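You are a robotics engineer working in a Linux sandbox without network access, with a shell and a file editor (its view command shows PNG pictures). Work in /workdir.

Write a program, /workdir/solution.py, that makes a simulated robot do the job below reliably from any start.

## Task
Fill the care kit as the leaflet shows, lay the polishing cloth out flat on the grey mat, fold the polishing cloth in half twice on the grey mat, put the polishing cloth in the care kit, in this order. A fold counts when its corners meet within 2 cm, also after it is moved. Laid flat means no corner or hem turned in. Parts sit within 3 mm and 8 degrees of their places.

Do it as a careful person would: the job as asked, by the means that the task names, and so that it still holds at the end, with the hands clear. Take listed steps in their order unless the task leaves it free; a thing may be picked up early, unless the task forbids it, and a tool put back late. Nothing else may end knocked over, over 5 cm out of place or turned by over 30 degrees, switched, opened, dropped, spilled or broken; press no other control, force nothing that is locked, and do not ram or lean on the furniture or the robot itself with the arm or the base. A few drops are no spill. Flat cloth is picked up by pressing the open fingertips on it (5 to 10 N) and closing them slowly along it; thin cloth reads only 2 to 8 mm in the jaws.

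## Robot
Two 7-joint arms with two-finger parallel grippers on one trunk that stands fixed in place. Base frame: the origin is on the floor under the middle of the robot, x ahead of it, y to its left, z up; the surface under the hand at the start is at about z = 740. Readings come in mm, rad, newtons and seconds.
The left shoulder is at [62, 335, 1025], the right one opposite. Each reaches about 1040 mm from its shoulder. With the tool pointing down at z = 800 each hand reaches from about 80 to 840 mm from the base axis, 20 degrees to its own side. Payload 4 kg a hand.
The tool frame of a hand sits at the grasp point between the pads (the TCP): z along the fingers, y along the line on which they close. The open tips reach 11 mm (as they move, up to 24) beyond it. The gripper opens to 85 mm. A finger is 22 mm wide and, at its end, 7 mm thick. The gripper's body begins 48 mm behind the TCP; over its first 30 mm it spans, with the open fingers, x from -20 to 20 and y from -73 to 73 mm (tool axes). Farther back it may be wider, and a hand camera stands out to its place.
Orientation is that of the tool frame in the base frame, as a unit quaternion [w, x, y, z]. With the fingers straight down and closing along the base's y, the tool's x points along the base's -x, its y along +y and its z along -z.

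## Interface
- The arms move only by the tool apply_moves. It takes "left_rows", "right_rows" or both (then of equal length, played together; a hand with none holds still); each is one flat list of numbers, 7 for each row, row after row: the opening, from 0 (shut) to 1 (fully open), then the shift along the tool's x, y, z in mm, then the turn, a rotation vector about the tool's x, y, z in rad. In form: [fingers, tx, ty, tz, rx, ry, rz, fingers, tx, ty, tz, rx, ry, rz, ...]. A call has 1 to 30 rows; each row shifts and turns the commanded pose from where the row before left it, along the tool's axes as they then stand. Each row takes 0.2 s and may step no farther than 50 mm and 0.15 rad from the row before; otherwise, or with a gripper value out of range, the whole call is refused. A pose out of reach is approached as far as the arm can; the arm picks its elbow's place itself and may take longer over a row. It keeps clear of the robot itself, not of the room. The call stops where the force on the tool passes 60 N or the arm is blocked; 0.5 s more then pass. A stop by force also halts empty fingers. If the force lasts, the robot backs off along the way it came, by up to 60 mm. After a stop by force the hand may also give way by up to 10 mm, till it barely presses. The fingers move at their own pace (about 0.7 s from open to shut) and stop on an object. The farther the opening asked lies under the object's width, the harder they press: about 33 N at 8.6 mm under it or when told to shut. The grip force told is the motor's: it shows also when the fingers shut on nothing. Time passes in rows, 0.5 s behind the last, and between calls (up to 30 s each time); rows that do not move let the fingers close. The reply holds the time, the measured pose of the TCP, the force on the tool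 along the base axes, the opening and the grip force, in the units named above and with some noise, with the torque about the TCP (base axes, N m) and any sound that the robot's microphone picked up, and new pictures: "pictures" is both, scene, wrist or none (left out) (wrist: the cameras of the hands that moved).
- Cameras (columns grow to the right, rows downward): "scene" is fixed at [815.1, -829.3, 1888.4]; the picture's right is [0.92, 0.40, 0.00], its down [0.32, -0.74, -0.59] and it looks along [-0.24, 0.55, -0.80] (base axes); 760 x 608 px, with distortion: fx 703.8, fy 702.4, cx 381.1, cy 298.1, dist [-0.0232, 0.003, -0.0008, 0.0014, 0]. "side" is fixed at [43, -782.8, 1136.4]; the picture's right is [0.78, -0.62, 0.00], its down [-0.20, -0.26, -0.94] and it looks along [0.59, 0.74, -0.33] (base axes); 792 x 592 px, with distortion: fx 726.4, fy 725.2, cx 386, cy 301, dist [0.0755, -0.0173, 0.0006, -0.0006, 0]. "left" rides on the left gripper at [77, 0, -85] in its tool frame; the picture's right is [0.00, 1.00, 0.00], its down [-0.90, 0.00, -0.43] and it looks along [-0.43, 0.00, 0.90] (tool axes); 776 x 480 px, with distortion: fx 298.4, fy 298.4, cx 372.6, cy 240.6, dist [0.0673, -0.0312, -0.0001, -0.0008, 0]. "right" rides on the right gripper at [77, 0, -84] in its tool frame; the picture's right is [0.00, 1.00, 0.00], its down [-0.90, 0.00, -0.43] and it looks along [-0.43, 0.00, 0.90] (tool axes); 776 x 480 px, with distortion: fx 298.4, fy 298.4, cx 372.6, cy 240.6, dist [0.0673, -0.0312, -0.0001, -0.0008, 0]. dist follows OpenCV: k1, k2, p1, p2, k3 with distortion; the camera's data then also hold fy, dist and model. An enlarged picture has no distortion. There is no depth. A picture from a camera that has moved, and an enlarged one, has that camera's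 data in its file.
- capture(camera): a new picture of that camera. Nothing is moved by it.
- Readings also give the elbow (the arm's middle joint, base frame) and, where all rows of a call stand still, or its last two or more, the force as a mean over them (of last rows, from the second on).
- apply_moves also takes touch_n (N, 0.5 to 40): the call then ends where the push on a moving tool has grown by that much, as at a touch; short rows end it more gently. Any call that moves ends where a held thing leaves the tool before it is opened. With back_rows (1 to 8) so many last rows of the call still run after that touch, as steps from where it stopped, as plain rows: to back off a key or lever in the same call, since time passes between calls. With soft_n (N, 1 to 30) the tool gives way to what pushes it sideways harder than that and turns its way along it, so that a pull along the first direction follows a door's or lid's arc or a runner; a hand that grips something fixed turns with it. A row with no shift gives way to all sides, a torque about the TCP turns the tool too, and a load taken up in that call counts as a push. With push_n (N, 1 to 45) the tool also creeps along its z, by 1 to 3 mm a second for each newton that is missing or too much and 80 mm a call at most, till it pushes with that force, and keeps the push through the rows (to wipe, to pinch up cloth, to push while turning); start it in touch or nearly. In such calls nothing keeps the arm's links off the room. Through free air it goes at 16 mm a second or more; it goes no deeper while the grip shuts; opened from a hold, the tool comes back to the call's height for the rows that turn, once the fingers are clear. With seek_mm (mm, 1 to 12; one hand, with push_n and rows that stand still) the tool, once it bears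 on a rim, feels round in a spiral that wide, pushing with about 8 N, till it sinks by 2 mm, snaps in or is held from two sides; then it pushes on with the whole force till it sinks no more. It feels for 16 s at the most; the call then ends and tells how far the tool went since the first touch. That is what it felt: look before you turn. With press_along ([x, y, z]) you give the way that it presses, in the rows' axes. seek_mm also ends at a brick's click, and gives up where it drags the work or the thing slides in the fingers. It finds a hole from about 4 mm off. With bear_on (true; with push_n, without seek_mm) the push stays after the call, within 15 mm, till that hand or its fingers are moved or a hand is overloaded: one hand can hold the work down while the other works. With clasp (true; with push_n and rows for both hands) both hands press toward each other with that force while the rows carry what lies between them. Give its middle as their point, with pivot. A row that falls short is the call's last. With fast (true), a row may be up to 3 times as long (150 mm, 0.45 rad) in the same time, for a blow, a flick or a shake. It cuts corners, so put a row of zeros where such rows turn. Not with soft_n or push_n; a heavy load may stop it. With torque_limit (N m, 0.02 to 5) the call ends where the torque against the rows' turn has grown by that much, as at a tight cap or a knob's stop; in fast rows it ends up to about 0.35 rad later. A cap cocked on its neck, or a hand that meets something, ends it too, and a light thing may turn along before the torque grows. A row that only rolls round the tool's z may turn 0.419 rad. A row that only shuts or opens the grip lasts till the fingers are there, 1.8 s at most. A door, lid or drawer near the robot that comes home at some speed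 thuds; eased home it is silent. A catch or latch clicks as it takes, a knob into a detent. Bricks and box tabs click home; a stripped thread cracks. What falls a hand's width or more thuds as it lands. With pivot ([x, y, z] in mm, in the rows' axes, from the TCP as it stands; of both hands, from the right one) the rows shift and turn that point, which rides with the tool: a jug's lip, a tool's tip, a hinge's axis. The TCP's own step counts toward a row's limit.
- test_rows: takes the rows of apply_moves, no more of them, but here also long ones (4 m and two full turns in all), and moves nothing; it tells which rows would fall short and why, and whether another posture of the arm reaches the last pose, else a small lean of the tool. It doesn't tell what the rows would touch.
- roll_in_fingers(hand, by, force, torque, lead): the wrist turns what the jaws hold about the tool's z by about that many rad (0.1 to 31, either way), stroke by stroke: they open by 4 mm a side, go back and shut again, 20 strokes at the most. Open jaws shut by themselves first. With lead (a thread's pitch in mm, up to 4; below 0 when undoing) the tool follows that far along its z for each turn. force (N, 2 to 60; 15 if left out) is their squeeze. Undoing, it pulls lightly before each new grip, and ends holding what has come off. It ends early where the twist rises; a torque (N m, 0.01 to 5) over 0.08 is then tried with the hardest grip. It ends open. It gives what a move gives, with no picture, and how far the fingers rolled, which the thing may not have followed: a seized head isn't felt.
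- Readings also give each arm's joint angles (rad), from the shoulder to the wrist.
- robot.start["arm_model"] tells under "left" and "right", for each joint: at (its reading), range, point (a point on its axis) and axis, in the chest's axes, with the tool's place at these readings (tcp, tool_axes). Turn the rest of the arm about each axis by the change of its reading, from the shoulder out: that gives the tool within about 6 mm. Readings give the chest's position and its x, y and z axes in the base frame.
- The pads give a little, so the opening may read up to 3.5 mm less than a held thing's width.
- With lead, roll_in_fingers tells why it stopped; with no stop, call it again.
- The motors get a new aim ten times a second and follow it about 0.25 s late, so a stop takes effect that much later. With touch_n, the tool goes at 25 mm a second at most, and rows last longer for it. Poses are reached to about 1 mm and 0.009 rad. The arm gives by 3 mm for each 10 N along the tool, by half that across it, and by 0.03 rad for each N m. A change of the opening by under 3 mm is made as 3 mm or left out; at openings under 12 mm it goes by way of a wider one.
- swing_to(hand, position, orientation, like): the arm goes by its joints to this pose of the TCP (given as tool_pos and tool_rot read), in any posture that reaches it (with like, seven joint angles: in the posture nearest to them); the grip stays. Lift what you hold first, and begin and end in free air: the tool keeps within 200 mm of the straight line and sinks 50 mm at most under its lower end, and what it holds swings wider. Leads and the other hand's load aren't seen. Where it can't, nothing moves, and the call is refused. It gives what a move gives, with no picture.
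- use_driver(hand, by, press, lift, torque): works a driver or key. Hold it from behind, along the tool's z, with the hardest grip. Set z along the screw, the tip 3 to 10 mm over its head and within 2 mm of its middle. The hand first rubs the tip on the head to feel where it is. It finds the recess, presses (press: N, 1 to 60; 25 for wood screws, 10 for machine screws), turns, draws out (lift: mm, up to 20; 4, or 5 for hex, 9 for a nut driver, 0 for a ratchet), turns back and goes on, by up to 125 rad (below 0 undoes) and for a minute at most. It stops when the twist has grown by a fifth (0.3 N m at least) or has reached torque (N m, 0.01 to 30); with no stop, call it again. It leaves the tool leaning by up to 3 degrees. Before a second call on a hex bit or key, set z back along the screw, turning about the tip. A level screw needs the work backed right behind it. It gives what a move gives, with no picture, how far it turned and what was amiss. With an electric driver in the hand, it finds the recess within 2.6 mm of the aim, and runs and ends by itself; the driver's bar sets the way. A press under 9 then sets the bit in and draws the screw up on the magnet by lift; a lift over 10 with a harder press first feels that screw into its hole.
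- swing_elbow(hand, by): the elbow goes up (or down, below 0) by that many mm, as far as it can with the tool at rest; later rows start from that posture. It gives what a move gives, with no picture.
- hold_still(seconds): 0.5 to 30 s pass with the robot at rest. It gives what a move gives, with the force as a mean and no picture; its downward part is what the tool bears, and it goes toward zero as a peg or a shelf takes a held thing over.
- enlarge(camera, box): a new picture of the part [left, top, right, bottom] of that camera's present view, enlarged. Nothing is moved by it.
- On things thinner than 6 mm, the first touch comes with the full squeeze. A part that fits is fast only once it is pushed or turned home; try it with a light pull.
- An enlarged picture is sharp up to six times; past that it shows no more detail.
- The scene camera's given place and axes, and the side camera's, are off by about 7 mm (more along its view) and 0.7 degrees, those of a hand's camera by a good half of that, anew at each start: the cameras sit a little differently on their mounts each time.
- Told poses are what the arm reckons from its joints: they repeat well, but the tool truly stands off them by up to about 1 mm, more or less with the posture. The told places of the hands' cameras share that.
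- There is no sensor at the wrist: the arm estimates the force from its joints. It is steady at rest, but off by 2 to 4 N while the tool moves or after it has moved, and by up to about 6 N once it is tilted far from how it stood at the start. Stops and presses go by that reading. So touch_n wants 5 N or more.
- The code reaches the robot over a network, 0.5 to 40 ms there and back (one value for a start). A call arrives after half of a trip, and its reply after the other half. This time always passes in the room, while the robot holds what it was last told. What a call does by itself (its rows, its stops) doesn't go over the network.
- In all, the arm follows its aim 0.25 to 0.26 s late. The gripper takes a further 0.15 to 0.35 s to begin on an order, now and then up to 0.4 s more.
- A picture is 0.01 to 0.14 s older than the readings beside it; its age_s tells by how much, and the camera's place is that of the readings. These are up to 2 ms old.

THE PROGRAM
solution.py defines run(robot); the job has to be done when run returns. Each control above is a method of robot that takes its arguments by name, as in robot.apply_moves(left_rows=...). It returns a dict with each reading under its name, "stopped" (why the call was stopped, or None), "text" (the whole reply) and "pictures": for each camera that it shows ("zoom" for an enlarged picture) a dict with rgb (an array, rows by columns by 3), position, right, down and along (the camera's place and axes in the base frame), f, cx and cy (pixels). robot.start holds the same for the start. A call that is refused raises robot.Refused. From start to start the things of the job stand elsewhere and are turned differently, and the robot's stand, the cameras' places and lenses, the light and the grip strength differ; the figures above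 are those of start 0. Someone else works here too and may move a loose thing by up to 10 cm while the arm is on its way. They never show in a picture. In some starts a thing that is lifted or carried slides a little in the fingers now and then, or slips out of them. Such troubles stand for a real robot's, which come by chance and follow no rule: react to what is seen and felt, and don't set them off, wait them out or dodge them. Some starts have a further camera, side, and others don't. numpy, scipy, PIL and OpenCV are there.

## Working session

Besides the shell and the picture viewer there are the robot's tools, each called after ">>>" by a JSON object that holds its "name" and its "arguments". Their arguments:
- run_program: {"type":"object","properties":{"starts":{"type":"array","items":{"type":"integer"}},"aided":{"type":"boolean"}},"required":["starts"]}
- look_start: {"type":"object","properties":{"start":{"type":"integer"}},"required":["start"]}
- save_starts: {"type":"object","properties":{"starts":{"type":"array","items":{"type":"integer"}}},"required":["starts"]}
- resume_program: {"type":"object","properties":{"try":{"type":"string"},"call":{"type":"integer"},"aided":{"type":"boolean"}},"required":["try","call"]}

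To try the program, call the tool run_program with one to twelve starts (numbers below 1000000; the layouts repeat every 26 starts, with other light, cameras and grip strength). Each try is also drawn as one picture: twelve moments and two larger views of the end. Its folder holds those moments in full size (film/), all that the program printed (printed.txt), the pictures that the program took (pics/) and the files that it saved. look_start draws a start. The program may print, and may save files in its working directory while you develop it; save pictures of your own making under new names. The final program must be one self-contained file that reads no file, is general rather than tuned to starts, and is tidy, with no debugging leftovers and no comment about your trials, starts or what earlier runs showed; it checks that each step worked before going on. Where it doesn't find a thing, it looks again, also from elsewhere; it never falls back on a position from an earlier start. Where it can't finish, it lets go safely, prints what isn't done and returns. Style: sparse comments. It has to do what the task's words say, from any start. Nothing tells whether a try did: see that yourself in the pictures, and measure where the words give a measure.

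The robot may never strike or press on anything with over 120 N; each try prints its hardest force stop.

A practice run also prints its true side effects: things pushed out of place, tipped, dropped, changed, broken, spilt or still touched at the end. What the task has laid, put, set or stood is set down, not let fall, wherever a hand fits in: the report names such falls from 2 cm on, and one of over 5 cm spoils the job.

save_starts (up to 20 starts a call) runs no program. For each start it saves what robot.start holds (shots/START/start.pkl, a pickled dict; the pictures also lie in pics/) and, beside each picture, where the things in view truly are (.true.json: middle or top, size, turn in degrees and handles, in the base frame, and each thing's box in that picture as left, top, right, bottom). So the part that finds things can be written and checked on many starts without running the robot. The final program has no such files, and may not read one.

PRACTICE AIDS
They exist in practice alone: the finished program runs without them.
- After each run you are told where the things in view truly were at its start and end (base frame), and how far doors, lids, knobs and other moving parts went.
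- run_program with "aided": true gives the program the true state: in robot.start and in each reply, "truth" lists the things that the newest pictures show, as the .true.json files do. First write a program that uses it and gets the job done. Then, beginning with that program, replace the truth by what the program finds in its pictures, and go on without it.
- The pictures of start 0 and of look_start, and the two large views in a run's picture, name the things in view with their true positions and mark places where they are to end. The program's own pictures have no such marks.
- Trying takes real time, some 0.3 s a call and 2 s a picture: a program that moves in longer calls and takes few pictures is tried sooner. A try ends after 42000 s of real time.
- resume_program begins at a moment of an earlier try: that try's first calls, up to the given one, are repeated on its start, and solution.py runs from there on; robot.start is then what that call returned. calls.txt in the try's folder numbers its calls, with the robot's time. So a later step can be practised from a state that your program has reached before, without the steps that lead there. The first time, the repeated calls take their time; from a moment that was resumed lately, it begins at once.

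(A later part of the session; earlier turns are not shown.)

>>> {"name": "run_program", "arguments": {"starts": [496,497,498,499,500,501,502,503,504,505,506,507], "aided": true}}

```text
start 496: the program ran to its end; ended at 278 s after 73 calls; force stops 0; side effects: none; picture: runs/071_start496/film.png
truly, at the start (base frame, mm): link tube middle [605.0, 343.0, 769.0], turned -121.0 degrees; cleaner bottle middle [523.0, 251.0, 776.0], turned -161.0 degrees; polish tin middle [660.0, 263.0, 754.0], turned 72.0 degrees; black loupe middle [743.0, 316.0, 757.0], turned -96.0 degrees; polishing cloth middle [665.0, 26.0, 748.0], its own corners [[545.0, 4.0, 741.0], [524.0, -85.0, 748.0], [785.0, -22.0, 741.0], [710.0, 206.0, 742.0]], 44% lying open; grey mat top [665.0, -10.0, 740.0], turned -90.0 degrees; care kit top [607.0, -332.0, 745.0], turned -90.0 degrees; care kit middle [645.0, -332.0, 753.0], turned -90.0 degrees
truly, at the end (base frame, mm): link tube middle [605.0, 343.0, 769.0], turned -121.0 degrees; cleaner bottle middle [765.0, -245.0, 781.0], turned -162.0 degrees; polish tin middle [765.0, -302.0, 759.0], turned 67.0 degrees; black loupe middle [763.0, -365.0, 769.0], turned -102.0 degrees; polishing cloth middle [665.0, 26.0, 748.0], its own corners [[545.0, 4.0, 741.0], [524.0, -85.0, 748.0], [785.0, -22.0, 741.0], [710.0, 206.0, 742.0]], 44% lying open; grey mat top [665.0, -10.0, 740.0], turned -90.0 degrees; care kit top [615.0, -330.0, 745.0], turned -89.0 degrees; care kit middle [653.0, -329.0, 753.0], turned -89.0 degrees
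Stopped: the black loupe is not to be seen
Not done: seat the black loupe; seat the link tube; lay the cloth flat; fold it once; fold it again; put it in the kit

start 497: the program ran to its end; ended at 789 s after 260 calls; force stops 0; side effects: none; picture: runs/071_start497/film.png
truly, at the start (base frame, mm): link tube middle [771.0, 270.0, 769.0], turned -60.0 degrees; cleaner bottle middle [721.0, 241.0, 776.0], turned 149.0 degrees; polish tin middle [671.0, 306.0, 754.0], turned 82.0 degrees; black loupe middle [607.0, 369.0, 757.0], turned 38.0 degrees; polishing cloth middle [703.0, 17.0, 748.0], its own corners [[582.0, 40.0, 741.0], [531.0, -36.0, 749.0], [797.0, -73.0, 741.0], [809.0, 169.0, 742.0]], 44% lying open; grey mat top [715.0, -10.0, 740.0], turned -90.0 degrees; care kit top [657.0, -332.0, 745.0], turned -90.0 degrees; care kit middle [695.0, -332.0, 753.0], turned -90.0 degrees
truly, at the end (base frame, mm): link tube middle [808.0, -416.0, 774.0], turned -60.0 degrees; cleaner bottle middle [808.0, -249.0, 781.0], turned 149.0 degrees; polish tin middle [808.0, -306.0, 759.0], turned 40.0 degrees; black loupe middle [808.0, -366.0, 762.0], turned 29.0 degrees; polishing cloth middle [601.0, 18.0, 746.0], its own corners [[647.0, -166.0, 763.0], [589.0, -28.0, 764.0], [600.0, 202.0, 747.0], [754.0, 59.0, 743.0]], 53% lying open; grey mat top [715.0, -10.0, 740.0], turned -90.0 degrees; care kit top [658.0, -332.0, 745.0], turned -90.0 degrees; care kit middle [696.0, -332.0, 753.0], turned -90.0 degrees; care kit leaflet middle [979.0, 5.0, 873.0], turned -91.0 degrees
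Stopped: too many attempts have failed
Not done: lay the cloth flat; fold it once; fold it again; put it in the kit

start 498: the program ran to its end; ended at 757 s after 243 calls; force stops 0; side effects: none; picture: runs/071_start498/film.png
truly, at the start (base frame, mm): link tube middle [554.0, 398.0, 769.0], turned 162.0 degrees; cleaner bottle middle [542.0, 258.0, 776.0], turned -160.0 degrees; polish tin middle [718.0, 300.0, 754.0], turned -124.0 degrees; black loupe middle [609.0, 278.0, 757.0], turned -77.0 degrees; polishing cloth middle [602.0, 53.0, 748.0], its own corners [[488.0, 96.0, 741.0], [424.0, 30.0, 749.0], [683.0, -49.0, 741.0], [736.0, 184.0, 742.0]], 45% lying open; grey mat top [615.0, 40.0, 740.0], turned -90.0 degrees; care kit top [557.0, -282.0, 745.0], turned -90.0 degrees; care kit middle [595.0, -282.0, 753.0], turned -90.0 degrees; care kit leaflet middle [915.0, -130.0, 873.0], turned -79.0 degrees
truly, at the end (base frame, mm): link tube middle [708.0, -365.0, 774.0], turned 151.0 degrees; cleaner bottle middle [707.0, -199.0, 781.0], turned -161.0 degrees; polish tin middle [708.0, -255.0, 759.0], turned -134.0 degrees; black loupe middle [706.0, -316.0, 762.0], turned -75.0 degrees; polishing cloth middle [571.0, 77.0, 744.0], its own corners [[734.0, 30.0, 745.0], [594.0, 251.0, 744.0], [376.0, 108.0, 745.0], [551.0, -98.0, 753.0]], 86% lying open; grey mat top [615.0, 40.0, 740.0], turned -90.0 degrees; care kit top [557.0, -282.0, 745.0], turned -90.0 degrees; care kit middle [595.0, -282.0, 753.0], turned -90.0 degrees; care kit leaflet middle [915.0, -130.0, 873.0], turned -79.0 degrees
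Stopped: too many attempts have failed
Not done: lay the cloth flat; fold it once; fold it again; put it in the kit

start 499: the program ran to its end; ended at 371 s after 118 calls; force stops 0; side effects: none; picture: runs/071_start499/film.png
truly, at the start (base frame, mm): link tube middle [484.0, 324.0, 769.0], turned -56.0 degrees; cleaner bottle middle [427.0, 252.0, 776.0], turned -24.0 degrees; polish tin middle [663.0, 262.0, 754.0], turned -157.0 degrees; black loupe middle [620.0, 413.0, 757.0], turned 21.0 degrees; polishing cloth middle [605.0, 37.0, 748.0], its own corners [[484.0, 49.0, 741.0], [439.0, -30.0, 748.0], [709.0, -43.0, 741.0], [699.0, 198.0, 742.0]], 44% lying open; grey mat top [615.0, 40.0, 740.0], turned -90.0 degrees; care kit top [557.0, -282.0, 745.0], turned -90.0 degrees; care kit middle [595.0, -282.0, 753.0], turned -90.0 degrees
truly, at the end (base frame, mm): link tube middle [707.0, -366.0, 774.0], turned -63.0 degrees; cleaner bottle middle [707.0, -199.0, 781.0], turned -32.0 degrees; polish tin middle [708.0, -256.0, 759.0], turned -155.0 degrees; black loupe middle [707.0, -316.0, 762.0], turned 5.0 degrees; polishing cloth middle [552.0, -283.0, 750.0], its own corners [[608.0, -364.0, 757.0], [619.0, -358.0, 750.0], [611.0, -371.0, 746.0], [620.0, -353.0, 746.0]], 26% lying open; grey mat top [615.0, 40.0, 740.0], turned -90.0 degrees; care kit top [557.0, -282.0, 745.0], turned -90.0 degrees; care kit middle [595.0, -282.0, 753.0], turned -90.0 degrees; care kit leaflet middle [895.0, -41.0, 873.0], turned -83.0 degrees; steel clamp nut middle [478.0, -644.0, 755.0], turned -90.0 degrees; tool rest middle [545.0, -666.0, 765.0], turned -90.0 degrees; brass bearing cap middle [618.0, -670.0, 752.0], turned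 -90.0 degrees
The kit is filled, and the cloth lies folded in it.

start 500: the program ran to its end; ended at 368 s after 119 calls; force stops 0; side effects: none; picture: runs/071_start500/film.png
truly, at the start (base frame, mm): link tube middle [772.0, 351.0, 769.0], turned 83.0 degrees; cleaner bottle middle [702.0, 399.0, 776.0], turned -2.0 degrees; polish tin middle [556.0, 255.0, 754.0], turned -10.0 degrees; black loupe middle [458.0, 287.0, 757.0], turned -9.0 degrees; polishing cloth middle [657.0, 15.0, 747.0], its own corners [[539.0, -15.0, 741.0], [522.0, -103.0, 745.0], [781.0, -24.0, 741.0], [693.0, 198.0, 741.0]], 44% lying open; grey mat top [615.0, -10.0, 740.0], turned -90.0 degrees; care kit top [557.0, -332.0, 745.0], turned -90.0 degrees; care kit middle [595.0, -332.0, 753.0], turned -90.0 degrees
truly, at the end (base frame, mm): link tube middle [708.0, -416.0, 774.0], turned 68.0 degrees; cleaner bottle middle [708.0, -250.0, 781.0], turned -29.0 degrees; polish tin middle [708.0, -307.0, 759.0], turned -6.0 degrees; black loupe middle [707.0, -365.0, 762.0], turned -16.0 degrees; polishing cloth middle [552.0, -331.0, 750.0], its own corners [[609.0, -407.0, 761.0], [613.0, -405.0, 749.0], [624.0, -412.0, 750.0], [626.0, -401.0, 746.0]], 26% lying open; grey mat top [615.0, -10.0, 740.0], turned -90.0 degrees; care kit top [557.0, -332.0, 745.0], turned -90.0 degrees; care kit middle [595.0, -332.0, 753.0], turned -90.0 degrees; care kit leaflet middle [911.0, -109.0, 873.0], turned -96.0 degrees; steel clamp nut middle [478.0, -694.0, 755.0], turned -90.0 degrees; tool rest middle [545.0, -716.0, 765.0], turned -90.0 degrees
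The kit is filled, and the cloth lies folded in it.

start 501: the program ran to its end; ended at 338 s after 107 calls; force stops 0; side effects: none; picture: runs/071_start501/film.png
truly, at the start (base frame, mm): link tube middle [719.0, 203.0, 769.0], turned 174.0 degrees; cleaner bottle middle [400.0, 178.0, 776.0], turned 180.0 degrees; polish tin middle [541.0, 337.0, 754.0], turned -51.0 degrees; black loupe middle [557.0, 218.0, 757.0], turned 67.0 degrees; polishing cloth middle [546.0, -59.0, 748.0], its own corners [[426.0, -30.0, 741.0], [374.0, -103.0, 742.0], [635.0, -151.0, 741.0], [660.0, 88.0, 742.0]], 44% lying open; grey mat top [565.0, -60.0, 740.0], turned -90.0 degrees; care kit top [507.0, -382.0, 745.0], turned -90.0 degrees; care kit middle [545.0, -382.0, 753.0], turned -90.0 degrees; care kit leaflet middle [848.0, -254.0, 873.0], turned -87.0 degrees
truly, at the end (base frame, mm): link tube middle [657.0, -467.0, 774.0], turned 174.0 degrees; cleaner bottle middle [657.0, -299.0, 781.0], turned 173.0 degrees; polish tin middle [658.0, -356.0, 759.0], turned -56.0 degrees; black loupe middle [658.0, -416.0, 762.0], turned 68.0 degrees; polishing cloth middle [506.0, -381.0, 749.0], its own corners [[563.0, -459.0, 760.0], [577.0, -455.0, 747.0], [563.0, -465.0, 748.0], [582.0, -442.0, 746.0]], 26% lying open; grey mat top [565.0, -60.0, 740.0], turned -90.0 degrees; care kit top [507.0, -382.0, 745.0], turned -90.0 degrees; care kit middle [545.0, -382.0, 753.0], turned -90.0 degrees; care kit leaflet middle [848.0, -254.0, 873.0], turned -87.0 degrees; steel clamp nut middle [428.0, -744.0, 755.0], turned -90.0 degrees; tool rest middle [495.0, -766.0, 765.0], turned -90.0 degrees
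The kit is filled, and the cloth lies folded in it.

start 502: the program ran to its end; ended at 761 s after 245 calls; force stops 0; side effects: none; picture: runs/071_start502/film.png
truly, at the start (base frame, mm): link tube middle [545.0, 432.0, 769.0], turned 167.0 degrees; cleaner bottle middle [523.0, 307.0, 776.0], turned 12.0 degrees; polish tin middle [677.0, 376.0, 754.0], turned -81.0 degrees; black loupe middle [703.0, 288.0, 757.0], turned 141.0 degrees; polishing cloth middle [634.0, 41.0, 747.0], its own corners [[513.0, 56.0, 741.0], [465.0, -18.0, 743.0], [734.0, -42.0, 741.0], [734.0, 198.0, 742.0]], 44% lying open; grey mat top [665.0, 40.0, 740.0], turned -90.0 degrees; care kit top [607.0, -282.0, 745.0], turned -90.0 degrees; care kit middle [645.0, -282.0, 753.0], turned -90.0 degrees
truly, at the end (base frame, mm): link tube middle [757.0, -367.0, 774.0], turned 151.0 degrees; cleaner bottle middle [757.0, -200.0, 781.0], turned 11.0 degrees; polish tin middle [757.0, -255.0, 759.0], turned -94.0 degrees; black loupe middle [757.0, -316.0, 762.0], turned 135.0 degrees; polishing cloth middle [655.0, 50.0, 742.0], its own corners [[500.0, -100.0, 750.0], [779.0, -92.0, 740.0], [807.0, 192.0, 741.0], [512.0, 189.0, 757.0]], 99% lying open; grey mat top [665.0, 40.0, 740.0], turned -90.0 degrees; care kit top [607.0, -282.0, 745.0], turned -90.0 degrees; care kit middle [645.0, -282.0, 753.0], turned -90.0 degrees; care kit leaflet middle [934.0, -4.0, 873.0], turned -90.0 degrees
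Stopped: too many attempts have failed
Not done: lay the cloth flat; fold it once; fold it again; put it in the kit

start 503: the program ran to its end; ended at 414 s after 126 calls; force stops 0; side effects: none; picture: runs/071_start503/film.png
truly, at the start (base frame, mm): link tube middle [697.0, 231.0, 769.0], turned 101.0 degrees; cleaner bottle middle [735.0, 301.0, 776.0], turned 152.0 degrees; polish tin middle [883.0, 173.0, 754.0], turned -104.0 degrees; black loupe middle [496.0, 199.0, 757.0], turned 95.0 degrees; polishing cloth middle [605.0, -24.0, 748.0], its own corners [[499.0, 38.0, 741.0], [426.0, -19.0, 748.0], [665.0, -140.0, 741.0], [757.0, 84.0, 742.0]], 44% lying open; grey mat top [615.0, -60.0, 740.0], turned -90.0 degrees; care kit top [557.0, -382.0, 745.0], turned -90.0 degrees; care kit middle [595.0, -382.0, 753.0], turned -90.0 degrees; care kit leaflet middle [912.0, -196.0, 873.0], turned -91.0 degrees
truly, at the end (base frame, mm): link tube middle [708.0, -467.0, 774.0], turned 102.0 degrees; cleaner bottle middle [707.0, -299.0, 781.0], turned 148.0 degrees; polish tin middle [709.0, -356.0, 759.0], turned -99.0 degrees; black loupe middle [707.0, -417.0, 762.0], turned 94.0 degrees; polishing cloth middle [554.0, -377.0, 750.0], its own corners [[623.0, -438.0, 758.0], [628.0, -450.0, 752.0], [619.0, -460.0, 750.0], [624.0, -445.0, 746.0]], 26% lying open; grey mat top [615.0, -60.0, 740.0], turned -90.0 degrees; care kit top [557.0, -382.0, 745.0], turned -90.0 degrees; care kit middle [595.0, -382.0, 753.0], turned -90.0 degrees; care kit leaflet middle [912.0, -196.0, 873.0], turned -91.0 degrees; steel clamp nut middle [478.0, -744.0, 755.0], turned -90.0 degrees; tool rest middle [545.0, -766.0, 765.0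], turned -90.0 degrees
The kit is filled, and the cloth lies folded in it.

start 504: the program ran to its end; ended at 770 s after 247 calls; force stops 0; side effects: none; picture: runs/071_start504/film.png
truly, at the start (base frame, mm): link tube middle [706.0, 179.0, 769.0], turned -83.0 degrees; cleaner bottle middle [610.0, 230.0, 776.0], turned 128.0 degrees; polish tin middle [886.0, 196.0, 754.0], turned 113.0 degrees; black loupe middle [714.0, 382.0, 757.0], turned 87.0 degrees; polishing cloth middle [628.0, -70.0, 748.0], its own corners [[512.0, -33.0, 741.0], [452.0, -104.0, 746.0], [713.0, -168.0, 741.0], [752.0, 68.0, 741.0]], 44% lying open; grey mat top [615.0, -60.0, 740.0], turned -90.0 degrees; care kit top [557.0, -382.0, 745.0], turned -90.0 degrees; care kit middle [595.0, -382.0, 753.0], turned -90.0 degrees
truly, at the end (base frame, mm): link tube middle [707.0, -466.0, 774.0], turned -72.0 degrees; cleaner bottle middle [707.0, -299.0, 781.0], turned 132.0 degrees; polish tin middle [707.0, -357.0, 759.0], turned 115.0 degrees; black loupe middle [707.0, -416.0, 762.0], turned 73.0 degrees; polishing cloth middle [630.0, -49.0, 745.0], its own corners [[759.0, -2.0, 743.0], [586.0, 130.0, 750.0], [724.0, -47.0, 743.0], [589.0, -226.0, 755.0]], 47% lying open; grey mat top [615.0, -60.0, 740.0], turned -90.0 degrees; care kit top [557.0, -382.0, 745.0], turned -90.0 degrees; care kit middle [595.0, -382.0, 753.0], turned -90.0 degrees; care kit leaflet middle [909.0, -153.0, 873.0], turned -99.0 degrees
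Stopped: too many attempts have failed
Not done: lay the cloth flat; fold it once; fold it again; put it in the kit

start 505: the program ran to its end; ended at 807 s after 290 calls; force stops 0; side effects: none; picture: runs/071_start505/film.png
truly, at the start (base frame, mm): link tube middle [680.0, 305.0, 769.0], turned 121.0 degrees; cleaner bottle middle [550.0, 344.0, 776.0], turned -97.0 degrees; polish tin middle [574.0, 265.0, 754.0], turned -179.0 degrees; black loupe middle [710.0, 255.0, 757.0], turned -129.0 degrees; polishing cloth middle [709.0, 42.0, 748.0], its own corners [[589.0, 17.0, 741.0], [571.0, -70.0, 742.0], [826.0, -6.0, 741.0], [750.0, 224.0, 742.0]], 44% lying open; grey mat top [665.0, 40.0, 740.0], turned -90.0 degrees; care kit top [607.0, -282.0, 745.0], turned -90.0 degrees; care kit middle [645.0, -282.0, 753.0], turned -90.0 degrees
truly, at the end (base frame, mm): link tube middle [756.0, -366.0, 774.0], turned 121.0 degrees; cleaner bottle middle [755.0, -200.0, 781.0], turned -97.0 degrees; polish tin middle [756.0, -256.0, 759.0], turned -179.0 degrees; black loupe middle [756.0, -315.0, 762.0], turned -96.0 degrees; polishing cloth middle [735.0, 94.0, 744.0], its own corners [[606.0, 243.0, 741.0], [580.0, -30.0, 741.0], [855.0, -54.0, 741.0], [869.0, 200.0, 749.0]], 78% lying open; grey mat top [665.0, 40.0, 740.0], turned -90.0 degrees; care kit top [606.0, -282.0, 745.0], turned -90.0 degrees; care kit middle [644.0, -282.0, 753.0], turned -90.0 degrees
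Stopped: too many attempts have failed
Not done: lay the cloth flat; fold it once; fold it again; put it in the kit

start 506: the program ran to its end; ended at 402 s after 132 calls; force stops 0; side effects: none; picture: runs/071_start506/film.png
truly, at the start (base frame, mm): link tube middle [784.0, 376.0, 769.0], turned -15.0 degrees; cleaner bottle middle [491.0, 241.0, 776.0], turned -51.0 degrees; polish tin middle [543.0, 407.0, 754.0], turned -132.0 degrees; black loupe middle [687.0, 317.0, 757.0], turned -39.0 degrees; polishing cloth middle [673.0, 11.0, 748.0], its own corners [[553.0, -10.0, 741.0], [530.0, -98.0, 746.0], [792.0, -41.0, 741.0], [720.0, 190.0, 742.0]], 44% lying open; grey mat top [665.0, -10.0, 740.0], turned -90.0 degrees; care kit top [607.0, -332.0, 745.0], turned -90.0 degrees; care kit middle [645.0, -332.0, 753.0], turned -90.0 degrees
truly, at the end (base frame, mm): link tube middle [757.0, -417.0, 774.0], turned -30.0 degrees; cleaner bottle middle [757.0, -251.0, 781.0], turned -52.0 degrees; polish tin middle [756.0, -306.0, 759.0], turned -154.0 degrees; black loupe middle [756.0, -366.0, 762.0], turned -50.0 degrees; polishing cloth middle [604.0, -331.0, 750.0], its own corners [[659.0, -410.0, 766.0], [668.0, -408.0, 749.0], [670.0, -410.0, 748.0], [670.0, -398.0, 746.0]], 23% lying open; grey mat top [665.0, -10.0, 740.0], turned -90.0 degrees; care kit top [607.0, -332.0, 745.0], turned -90.0 degrees; care kit middle [645.0, -332.0, 753.0], turned -90.0 degrees; steel clamp nut middle [528.0, -694.0, 755.0], turned -90.0 degrees; tool rest middle [595.0, -716.0, 765.0], turned -90.0 degrees
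The kit is filled, and the cloth lies folded in it.

start 507: the program ran to its end; ended at 407 s after 126 calls; force stops 0; side effects: none; picture: runs/071_start507/film.png
truly, at the start (base frame, mm): link tube middle [520.0, 302.0, 769.0], turned 43.0 degrees; cleaner bottle middle [560.0, 407.0, 776.0], turned -90.0 degrees; polish tin middle [687.0, 252.0, 754.0], turned 149.0 degrees; black loupe middle [614.0, 398.0, 757.0], turned -154.0 degrees; polishing cloth middle [648.0, -68.0, 748.0], its own corners [[528.0, -92.0, 741.0], [509.0, -178.0, 741.0], [769.0, -109.0, 741.0], [693.0, 112.0, 741.0]], 43% lying open; grey mat top [615.0, -60.0, 740.0], turned -90.0 degrees; care kit top [557.0, -382.0, 745.0], turned -90.0 degrees; care kit middle [595.0, -382.0, 753.0], turned -90.0 degrees; care kit leaflet middle [895.0, -210.0, 873.0], turned -96.0 degrees
truly, at the end (base frame, mm): link tube middle [708.0, -466.0, 774.0], turned 39.0 degrees; cleaner bottle middle [707.0, -301.0, 781.0], turned -113.0 degrees; polish tin middle [708.0, -357.0, 759.0], turned 144.0 degrees; black loupe middle [708.0, -416.0, 762.0], turned -174.0 degrees; polishing cloth middle [559.0, -378.0, 750.0], its own corners [[629.0, -448.0, 751.0], [630.0, -441.0, 751.0], [633.0, -456.0, 749.0], [633.0, -446.0, 746.0]], 26% lying open; grey mat top [615.0, -60.0, 740.0], turned -90.0 degrees; care kit top [557.0, -382.0, 745.0], turned -90.0 degrees; care kit middle [595.0, -382.0, 753.0], turned -90.0 degrees; care kit leaflet middle [895.0, -210.0, 873.0], turned -96.0 degrees; steel clamp nut middle [478.0, -744.0, 755.0], turned -90.0 degrees; tool rest middle [545.0, -766.0, 765.0], turned -90.0 degrees; brass bearing cap middle [618.0, -770.0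, 752.0], turned -90.0 degrees
The kit is filled, and the cloth lies folded in it.
```

```bash
cd /workdir; for s in 497 498; do echo == $s; grep -v "survey\|saw \|took\|inhand\|seated\|insert\|shift" runs/071_start$s/log.txt | cut -c1-210; done
```

```text
== 497
cal [715, -10, 0] [715.0, -10.0, 740.0] {'left': array([-2.3,  0.1,  2.5,  1.8,  1.3, -1.9]), 'right': array([ 0.3, -0.9, -2. , -0.2,  1.2,  2.3])}
    <13> stopped in row 4 (left hand): the force on the tool changed by as much as was asked; the commanded pose now lies on the row's line, as far along as the tool got
    <40> stopped in row 4 (left hand): the force on the tool changed by as much as was asked; the commanded pose now lies on the row's line, as far along as the tool got
    <50> stopped in row 7 (right hand): the force on the tool changed by as much as was asked; the commanded pose now lies on the row's line, as far along as the tool got
    <64> stopped in row 4 (left hand): the force on the tool changed by as much as was asked; the commanded pose now lies on the row's line, as far along as the tool got
    <73> stopped in row 7 (right hand): the force on the tool changed by as much as was asked; the commanded pose now lies on the row's line, as far along as the tool got
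    <85> stopped in row 4 (left hand): the force on the tool changed by as much as was asked; the commanded pose now lies on the row's line, as far along as the tool got
[98] t=286.8 put_away
  [99] see A=0.418 L=[341, 58, 298, 143] tips=[120, 81, 83, 98, 69] T [[582, 40], [531, -36], [797, -73], [809, 169]] open=0.44 top=771 max=345
[99] t=293.0 flatten
[99] t=293.0 stroke
  [101] see A=0.482 L=[343, 57, 288, 166] tips=[72, 118, 84, 85, 98] T [[582, 38], [538, -28], [806, -93], [807, 190]] open=0.52 top=768 max=346
    slant 0 {'left': 62.46869790648023, 'right': 86.72481106351583} l=85.2/0 r=85.2/0 [[582, 38, 741], [538, -28, 747], [806, -93, 741], [807, 190, 742]]
[101] t=300.8 spread
   pinch 38 l=2.3/8 r=2.0/12
    hung l=2.0/8 r=2.0/12 [[428, 112, 811], [423, -150, 815], [451, -105, 1038], [455, 82, 1040]]
    half 4.0 3.8 l=2.3/8 r=2.3/12 [[412, 121, 812], [399, -144, 813], [452, -111, 1038], [455, 90, 1041]]
  [111] see A=0.937 L=[286, 290, 293, 293] tips=[85, 90, 91, 97] T [[563, 136], [558, -159], [852, -156], [853, 139]] open=0.98 top=747 max=419
[111] t=324.3 tug
[111] t=324.3 stroke
  [113] see A=0.953 L=[298, 296, 296, 293] tips=[88, 90, 90, 83] T [[550, 141], [554, -161], [852, -156], [851, 138]] open=1.0 top=747 max=424
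   reached 1 True
[113] t=330.7 fold_once
   pinch 42 l=2.3/4 r=2.3/6
  [119] see A=0.485 L=[300, 146, 301, 146] tips=[85, 93, 89, 92] T [[568, -110], [569, -107], [851, -4], [850, -4]] open=0.51 top=752 max=302
   reached 2 True
[119] t=357.4 fold_twice
   pinch 58 l=2.3/32 r=7.2/16
    bare 0.00 l=2.3/31 r=7.2/16 [[608, -91, 746], [605, -94, 745], [847, -8, 746], [849, -4, 741]]
    tail [653. -64.   1.] l=2.3/31 r=6.8/14 [[523, -83, 858], [521, -84, 857], [677, -65, 745], [679, -62, 741]]
    ironed l=85.2/0 r=85.2/0 [[679, -56, 741], [669, -63, 742], [679, -68, 743], [679, -63, 740]]
  [129] see A=0.261 L=[155, 150, 146, 142] tips=[108, 101, 100, 104] T [[669, -65], [667, -65], [678, -70], [679, -64]] open=0.28 top=758 max=12
   reached 3 True
[129] t=389.7 stow
   pinch 56 l=3.6/10 r=3.6/31
    shut l=3.6/10 r=3.6/31 [[667, -70, 749], [666, -67, 744], [676, -73, 745], [679, -64, 741]]
      F [[-3.0, 2.2, 9.1], [-2.8, -0.4, 11.8]]
    hang l=3.6/10 r=3.2/31 [[624, -73, 791], [624, -67, 785], [621, -81, 777], [614, -67, 764]]
  [141] see A=0.267 L=[152, 150, 137, 154] tips=[100, 109, 97, 108] T [[718, -407], [723, -400], [728, -416], [740, -400]] open=0.27 top=767 max=23
   reached 4 False
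   reached 3 False
[141] t=422.8 flatten
[141] t=422.8 shake_out
   pinch 38 l=85.2/0 r=6.0/12
[144] t=435.4 trail
  [149] see A=0.339 L=[87, 207, 126, 238] tips=[91, 102, 121, 118] T [[717, 80], [708, 61], [691, -103], [659, -97]] open=0.36 top=775 max=186
   pinch 38 l=2.0/31 r=85.2/0
[152] t=467.2 trail
  [157] see A=0.323 L=[119, 270, 69, 282] tips=[69, 118, 81, 94, 102] T [[714, 100], [689, 131], [699, -129], [670, -129]] open=0.34 top=776 max=261
   pinch 38 l=3.6/4 r=85.2/0
[160] t=498.5 trail
  [165] see A=0.387 L=[82, 283, 142, 245] tips=[100, 101, 52] T [[684, 277], [658, 261], [741, 38], [719, 25]] open=0.42 top=771 max=254
[165] t=517.2 spread
   pinch 38 l=4.4/6 r=2.9/4
    hung l=4.0/5 r=1.6/31 [[880, 132, 1013], [871, 138, 980], [846, -37, 861], [854, -51, 895]]
    half -35.44866852854044 3.7 l=4.8/7 r=1.6/31 [[875, 132, 1013], [875, 142, 986], [852, -32, 867], [857, -43, 896]]
  [174] see A=0.348 L=[67, 266, 142, 233] tips=[90, 105, 77] T [[629, 180], [606, 167], [694, -37], [685, -41]] open=0.37 top=771 max=228
   reached 1 False
[174] t=544.6 flatten
[174] t=544.6 stroke
  [176] see A=0.383 L=[68, 292, 147, 243] tips=[92, 113, 76, 125] T [[648, 194], [626, 180], [716, -42], [708, -50]] open=0.4 top=766 max=251
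    slant 40 {'left': 78.07653206389051, 'right': 91.20334250063661} l=84.8/0 r=85.2/0 [[648, 194, 741], [626, 180, 741], [716, -42, 741], [708, -50, 745]]
[176] t=551.6 spread
   pinch 38 l=5.2/6 r=6.8/16
    hung l=5.2/6 r=6.8/16 [[447, -41, 1029], [425, -60, 1022], [509, -48, 868], [539, -165, 1039]]
    half -1.0 4.9 l=3.2/31 r=7.2/18 [[443, -38, 1029], [423, -59, 1022], [518, -37, 873], [539, -165, 1039]]
  [184] see A=0.362 L=[120, 224, 142, 227] tips=[121, 120, 106, 94, 90] T [[702, 213], [678, 155], [658, 90], [806, 60]] open=0.39 top=787 max=185
   reached 1 False
[184] t=579.0 flatten
[184] t=579.0 stroke
  [186] see A=0.395 L=[136, 222, 147, 234] tips=[114, 108, 93, 92] T [[718, 219], [678, 155], [658, 89], [828, 58]] open=0.43 top=787 max=195
    slant 0 {'left': 97.08581131545927, 'right': 84.49282537690522} l=85.2/0 r=84.8/0 [[718, 219, 741], [678, 155, 745], [658, 89, 740], [828, 58, 741]]
[186] t=587.5 spread
   pinch 38 l=2.0/31 r=0.0/26
[188] t=596.3 put_down
[189] t=597.8 trail
  [195] see A=0.325 L=[48, 270, 106, 280] tips=[111, 101, 124, 126, 80] T [[676, 268], [619, 91], [606, -42], [674, 100]] open=0.35 top=775 max=318
   reached 1 False
[195] t=619.5 flatten
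[195] t=619.5 stroke
  [197] see A=0.338 L=[49, 282, 110, 295] tips=[114, 99, 80] T [[700, 274], [621, 90], [634, -55], [680, 103]] open=0.37 top=766 max=336
    slant 40 {'left': 61.80545182810927, 'right': 94.84045163119467} l=85.2/0 r=85.2/0 [[700, 274, 748], [621, 90, 747], [634, -55, 741], [680, 103, 745]]
[197] t=626.9 spread
   pinch 38 l=2.0/31 r=2.3/5
    hung l=2.0/30 r=2.0/3 [[445, -24, 1058], [507, -164, 906], [575, -186, 1037], [509, -107, 960]]
    half 21.5 1.6 l=2.0/31 r=2.0/4 [[427, -2, 1060], [507, -172, 912], [591, -205, 1035], [496, -119, 972]]
  [214] see A=0.357 L=[25, 274, 185, 332] tips=[106, 126, 103, 126, 120, 90] T [[662, 252], [682, -27], [869, -8], [698, 59]] open=0.38 top=769 max=332
   reached 1 False
[214] t=660.5 flatten
[214] t=660.5 stroke
  [216] see A=0.395 L=[24, 274, 193, 340] tips=[106, 107, 92, 108] T [[662, 254], [683, -26], [876, -14], [701, 70]] open=0.43 top=772 max=343
    slant 0 {'left': 74.51466458978099, 'right': 32.80877194583607} l=85.2/0 r=84.8/0 [[662, 254, 746], [683, -26, 750], [876, -14, 741], [701, 70, 743]]
[216] t=668.8 spread
   pinch 38 l=2.3/9 r=3.2/5
    hung l=2.3/9 r=2.9/3 [[479, 70, 1036], [384, -52, 883], [460, -102, 1040], [411, -15, 919]]
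    half 21.5 0.9 l=2.3/8 r=2.9/4 [[484, 107, 1038], [401, -48, 882], [460, -130, 1040], [424, -8, 931]]
  [233] see A=0.423 L=[137, 152, 247, 335] tips=[107, 81, 77] T [[846, 112], [649, -38], [852, -172], [710, 3]] open=0.44 top=772 max=284
   reached 1 False
[233] t=702.0 flatten
[233] t=702.0 shake_out
   pinch 38 l=2.9/5 r=84.8/0
[236] t=715.5 trail
  [241] see A=0.362 L=[159, 183, 98, 288] tips=[113, 94, 93, 107] T [[687, -127], [540, 48], [654, 147], [712, -5]] open=0.38 top=773 max=276
   pinch 38 l=2.9/5 r=84.8/0
[244] t=744.4 trail
  [249] see A=0.317 L=[9, 280, 166, 300] tips=[100, 119, 111, 123, 96] T [[698, 66], [697, 103], [644, 322], [608, 45]] open=0.34 top=784 max=279
[249] t=760.9 spread
   pinch 38 l=2.0/31 r=3.6/6
    hung l=2.0/31 r=2.9/4 [[879, -72, 934], [829, -31, 998], [852, 171, 977], [865, 22, 801]]
    half -28.082714552094643 3.2 l=2.0/30 r=4.4/9 [[873, -70, 929], [846, -26, 996], [851, 179, 977], [856, 38, 795]]
  [260] see A=0.500 L=[220, 257, 172, 251] tips=[116, 73, 95, 102] T [[647, -166], [589, -28], [600, 202], [754, 59]] open=0.53 top=774 max=371
   reached 1 False
END 260 T [[647, -166], [589, -28], [600, 202], [754, 59]] open=0.53 top=774 max=371
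== 498
cal [614, 41, 0] [615.0, 40.0, 740.0] {'left': array([-1.6,  2.5, -2.8, -1.2, -0.7,  3.4]), 'right': array([ 4.4, -0.1,  9.1,  1.6,  0.6, -0.6])}
    <27> stopped in row 4 (left hand): the force on the tool changed by as much as was asked; the commanded pose now lies on the row's line, as far along as the tool got
    <58> stopped in row 4 (left hand): the force on the tool changed by as much as was asked; the commanded pose now lies on the row's line, as far along as the tool got
    <67> stopped in row 7 (right hand): the force on the tool changed by as much as was asked; the commanded pose now lies on the row's line, as far along as the tool got
[72] t=224.7 put_away
  [73] see A=0.425 L=[350, 59, 300, 143] tips=[120, 83, 84, 99, 65] T [[488, 96], [424, 30], [683, -49], [736, 184]] open=0.45 top=771 max=348
[73] t=231.4 flatten
[73] t=231.4 stroke
  [75] see A=0.494 L=[347, 56, 291, 172] tips=[72, 116, 87, 88, 99] T [[488, 94], [434, 38], [687, -72], [738, 204]] open=0.52 top=768 max=346
    slant 0 {'left': 63.48538653470554, 'right': 86.41911322389504} l=84.8/0 r=84.8/0 [[488, 94, 741], [434, 38, 745], [687, -72, 741], [738, 204, 742]]
[75] t=238.8 spread
   pinch 38 l=1.9/21 r=4.3/2
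    hung l=1.9/21 r=1.9/21 [[321, 160, 807], [345, -99, 812], [357, -53, 1040], [351, 131, 1039]]
    half 4.0 4.7 l=1.9/21 r=1.9/20 [[318, 173, 808], [334, -102, 810], [357, -61, 1041], [352, 137, 1038]]
  [85] see A=0.947 L=[288, 293, 293, 297] tips=[86, 92, 90, 97] T [[460, 183], [459, -112], [753, -108], [747, 188]] open=0.97 top=748 max=416
   reached 1 True
[85] t=261.9 fold_once
   pinch 42 l=1.9/21 r=1.9/20
  [91] see A=0.493 L=[304, 145, 301, 147] tips=[84, 88, 97, 87] T [[471, -101], [467, -105], [750, -3], [747, -4]] open=0.51 top=753 max=301
   reached 2 True
[91] t=282.1 fold_twice
   pinch 58 l=1.9/17 r=7.6/6
    bare 0.00 l=1.9/21 r=7.6/7 [[503, -88, 741], [503, -88, 749], [747, -8, 745], [747, -4, 741]]
    tail [656. -74.  -5.] l=1.6/20 r=7.6/7 [[442, 25, 741], [520, -82, 861], [676, -75, 744], [690, -35, 741]]
    ironed l=85.3/0 r=85.3/0 [[505, 31, 744], [685, -57, 743], [690, -71, 741], [691, -35, 741]]
  [102] see A=0.281 L=[150, 165, 133, 157] tips=[94, 125, 100, 111, 94, 101] T [[505, 30], [679, -58], [689, -72], [690, -35]] open=0.3 top=770 max=210
   reached 3 False
   reached 2 False
[102] t=321.6 flatten
[102] t=321.6 shake_out
   pinch 38 l=2.7/20 r=85.3/0
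[105] t=331.0 trail
  [110] see A=0.130 L=[73, 144, 76, 104] tips=[87, 104, 115, 104, 87, 112] T [[528, 36], [559, -28], [580, 22], [594, -11]] open=0.14 top=786 max=81
   pinch 38 l=6.5/8 r=85.3/0
[113] t=361.5 trail
  [118] see A=0.175 L=[81, 142, 97, 163] tips=[126, 88, 101, 81, 106] T [[553, 367], [465, 228], [518, 237], [502, 235]] open=0.19 top=782 max=165
[118] t=378.3 spread
   pinch 38 l=6.8/8 r=8.4/10
    hung l=6.8/8 r=8.4/10 [[791, 182, 969], [696, 31, 928], [733, 1, 893], [738, 25, 918]]
    half -96.92783388868818 5.0 l=7.3/8 r=8.4/10 [[790, 182, 970], [694, 29, 930], [731, 0, 894], [735, 24, 918]]
  [126] see A=0.188 L=[79, 175, 90, 188] tips=[101, 117, 64, 91] T [[541, 167], [470, 18], [547, -20], [566, 37]] open=0.2 top=793 max=187
   reached 1 False
[126] t=413.1 flatten
[126] t=413.1 shake_out
   pinch 38 l=4.1/3 r=85.3/0
[129] t=426.3 trail
  [134] see A=0.329 L=[195, 136, 219, 82] tips=[115, 113] T [[583, 123], [593, 109], [512, 24], [521, 23]] open=0.34 top=773 max=122
   pinch 38 l=4.9/2 r=85.3/0
[137] t=457.0 trail
  [142] see A=0.386 L=[112, 259, 76, 270] tips=[117, 110, 119] T [[514, 333], [536, 353], [487, 195], [542, 152]] open=0.39 top=772 max=201
[142] t=473.5 spread
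   pinch 38 l=5.1/5 r=3.5/3
    hung l=2.4/21 r=2.4/21 [[706, 210, 980], [725, 200, 963], [724, 16, 876], [759, -17, 880]]
    half -35.68063224154561 3.5 l=2.7/21 r=2.4/20 [[706, 213, 980], [724, 204, 963], [723, 21, 880], [763, -10, 881]]
  [151] see A=0.352 L=[116, 311, 102, 229] tips=[112, 117] T [[449, 209], [456, 212], [551, 10], [570, -27]] open=0.36 top=760 max=265
   reached 1 False
[151] t=499.4 flatten
    slant -37.06113301766143 {'left': 107.54737203729337, 'right': 86.61151412751418} l=85.3/0 r=85.3/0 [[449, 209, 741], [456, 212, 741], [551, 10, 741], [570, -27, 754]]
[151] t=499.4 spread
   pinch 38 l=4.3/3 r=2.4/8
    hung l=2.7/21 r=2.4/8 [[442, 319, 973], [447, 313, 971], [293, 161, 901], [343, 114, 1015]]
    half 11.5 4.8 l=2.7/20 r=2.4/21 [[450, 316, 967], [450, 315, 966], [314, 148, 912], [333, 102, 1013]]
  [164] see A=0.485 L=[253, 178, 289, 119] tips=[120, 125, 118, 107] T [[658, 172], [671, 163], [481, 27], [573, -86]] open=0.5 top=758 max=272
   reached 1 False
[164] t=526.3 flatten
[164] t=526.3 shake_out
   pinch 38 l=1.9/21 r=85.3/0
[167] t=535.1 trail
  [172] see A=0.298 L=[37, 294, 69, 285] tips=[74, 98, 69, 112, 106] T [[583, 208], [643, 133], [509, -77], [514, 92]] open=0.31 top=769 max=294
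   pinch 38 l=3.5/21 r=85.3/0
[175] t=562.6 trail
  [180] see A=0.301 L=[59, 283, 133, 217] tips=[97, 110, 66, 104] T [[572, 352], [578, 168], [523, 92], [504, 206]] open=0.32 top=770 max=265
[180] t=580.0 spread
   pinch 38 l=3.2/20 r=4.3/2
    hung l=2.7/21 r=1.9/21 [[746, 223, 984], [802, 85, 808], [718, -26, 982], [727, 135, 878]]
    half -33.67247806715194 3.0 l=3.2/21 r=1.9/21 [[746, 231, 983], [788, 84, 809], [718, -34, 981], [732, 131, 890]]
  [190] see A=0.430 L=[224, 263, 84, 257] tips=[111, 121, 55, 97] T [[495, 256], [643, 101], [456, -61], [527, 118]] open=0.44 top=771 max=319
   reached 1 False
[190] t=608.5 flatten
[190] t=608.5 shake_out
   pinch 38 l=1.6/21 r=85.3/0
[193] t=619.1 trail
  [198] see A=0.318 L=[78, 277, 48, 284] tips=[87, 122, 86] T [[622, 201], [545, 87], [538, -86], [505, 54]] open=0.33 top=773 max=299
   pinch 38 l=1.6/21 r=85.3/0
[201] t=646.5 trail
  [206] see A=0.402 L=[14, 311, 110, 369] tips=[124, 103, 83] T [[544, 370], [620, 124], [580, -3], [486, 136]] open=0.42 top=777 max=375
[206] t=664.5 spread
   pinch 38 l=1.6/21 r=6.8/6
    hung l=1.6/21 r=2.4/21 [[742, 263, 980], [773, 78, 810], [740, -81, 950], [714, 43, 867]]
    half 6.5 3.0 l=1.6/21 r=2.4/21 [[741, 276, 979], [758, 81, 821], [740, -92, 949], [720, 47, 879]]
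  [217] see A=0.472 L=[12, 386, 113, 325] tips=[89, 116, 80] T [[472, 287], [636, 78], [481, -106], [552, 44]] open=0.49 top=763 max=393
   reached 1 False
[217] t=693.5 flatten
    slant 40 {'left': 46.029975148853275, 'right': 102.13530123535014} l=84.8/0 r=85.3/0 [[472, 287, 742], [636, 78, 755], [481, -106, 741], [552, 44, 749]]
[217] t=693.5 spread
   pinch 38 l=5.9/3 r=2.7/8
    <220> stopped in row 4 (left hand): the held thing left the tool; the commanded pose is now the measured one
   MISHAP Slipped('the left hand lost its hold')
[220] t=700.9 put_down
[221] t=702.4 trail
  [227] see A=0.359 L=[196, 327, 35, 232] tips=[112, 62, 117, 97] T [[633, 18], [557, 163], [544, -36], [455, -114]] open=0.37 top=780 max=295
   reached 1 False
[227] t=720.4 flatten
[227] t=720.4 stroke
  [229] see A=0.379 L=[213, 319, 37, 240] tips=[114, 84, 99, 120] T [[654, 13], [579, 187], [551, -22], [452, -103]] open=0.39 top=778 max=317
    slant 40 {'left': 52.506447885588, 'right': 56.445232707531105} l=85.3/0 r=85.3/0 [[654, 13, 746], [579, 187, 746], [551, -22, 744], [452, -103, 753]]
[229] t=727.4 spread
   pinch 38 l=3.5/21 r=1.6/21
    hung l=1.6/21 r=1.6/21 [[465, -147, 1030], [350, -4, 1067], [281, -98, 855], [436, -155, 813]]
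    half 2.0776581997272245 3.3 l=1.9/21 r=1.6/21 [[478, -158, 1028], [337, 11, 1067], [253, -29, 848], [423, -171, 814]]
  [243] see A=0.851 L=[273, 272, 259, 266] tips=[99, 89, 89] T [[734, 30], [594, 251], [376, 108], [551, -98]] open=0.86 top=761 max=366
   reached 1 False
END 243 T [[734, 30], [594, 251], [376, 108], [551, -98]] open=0.86 top=761 max=366
```

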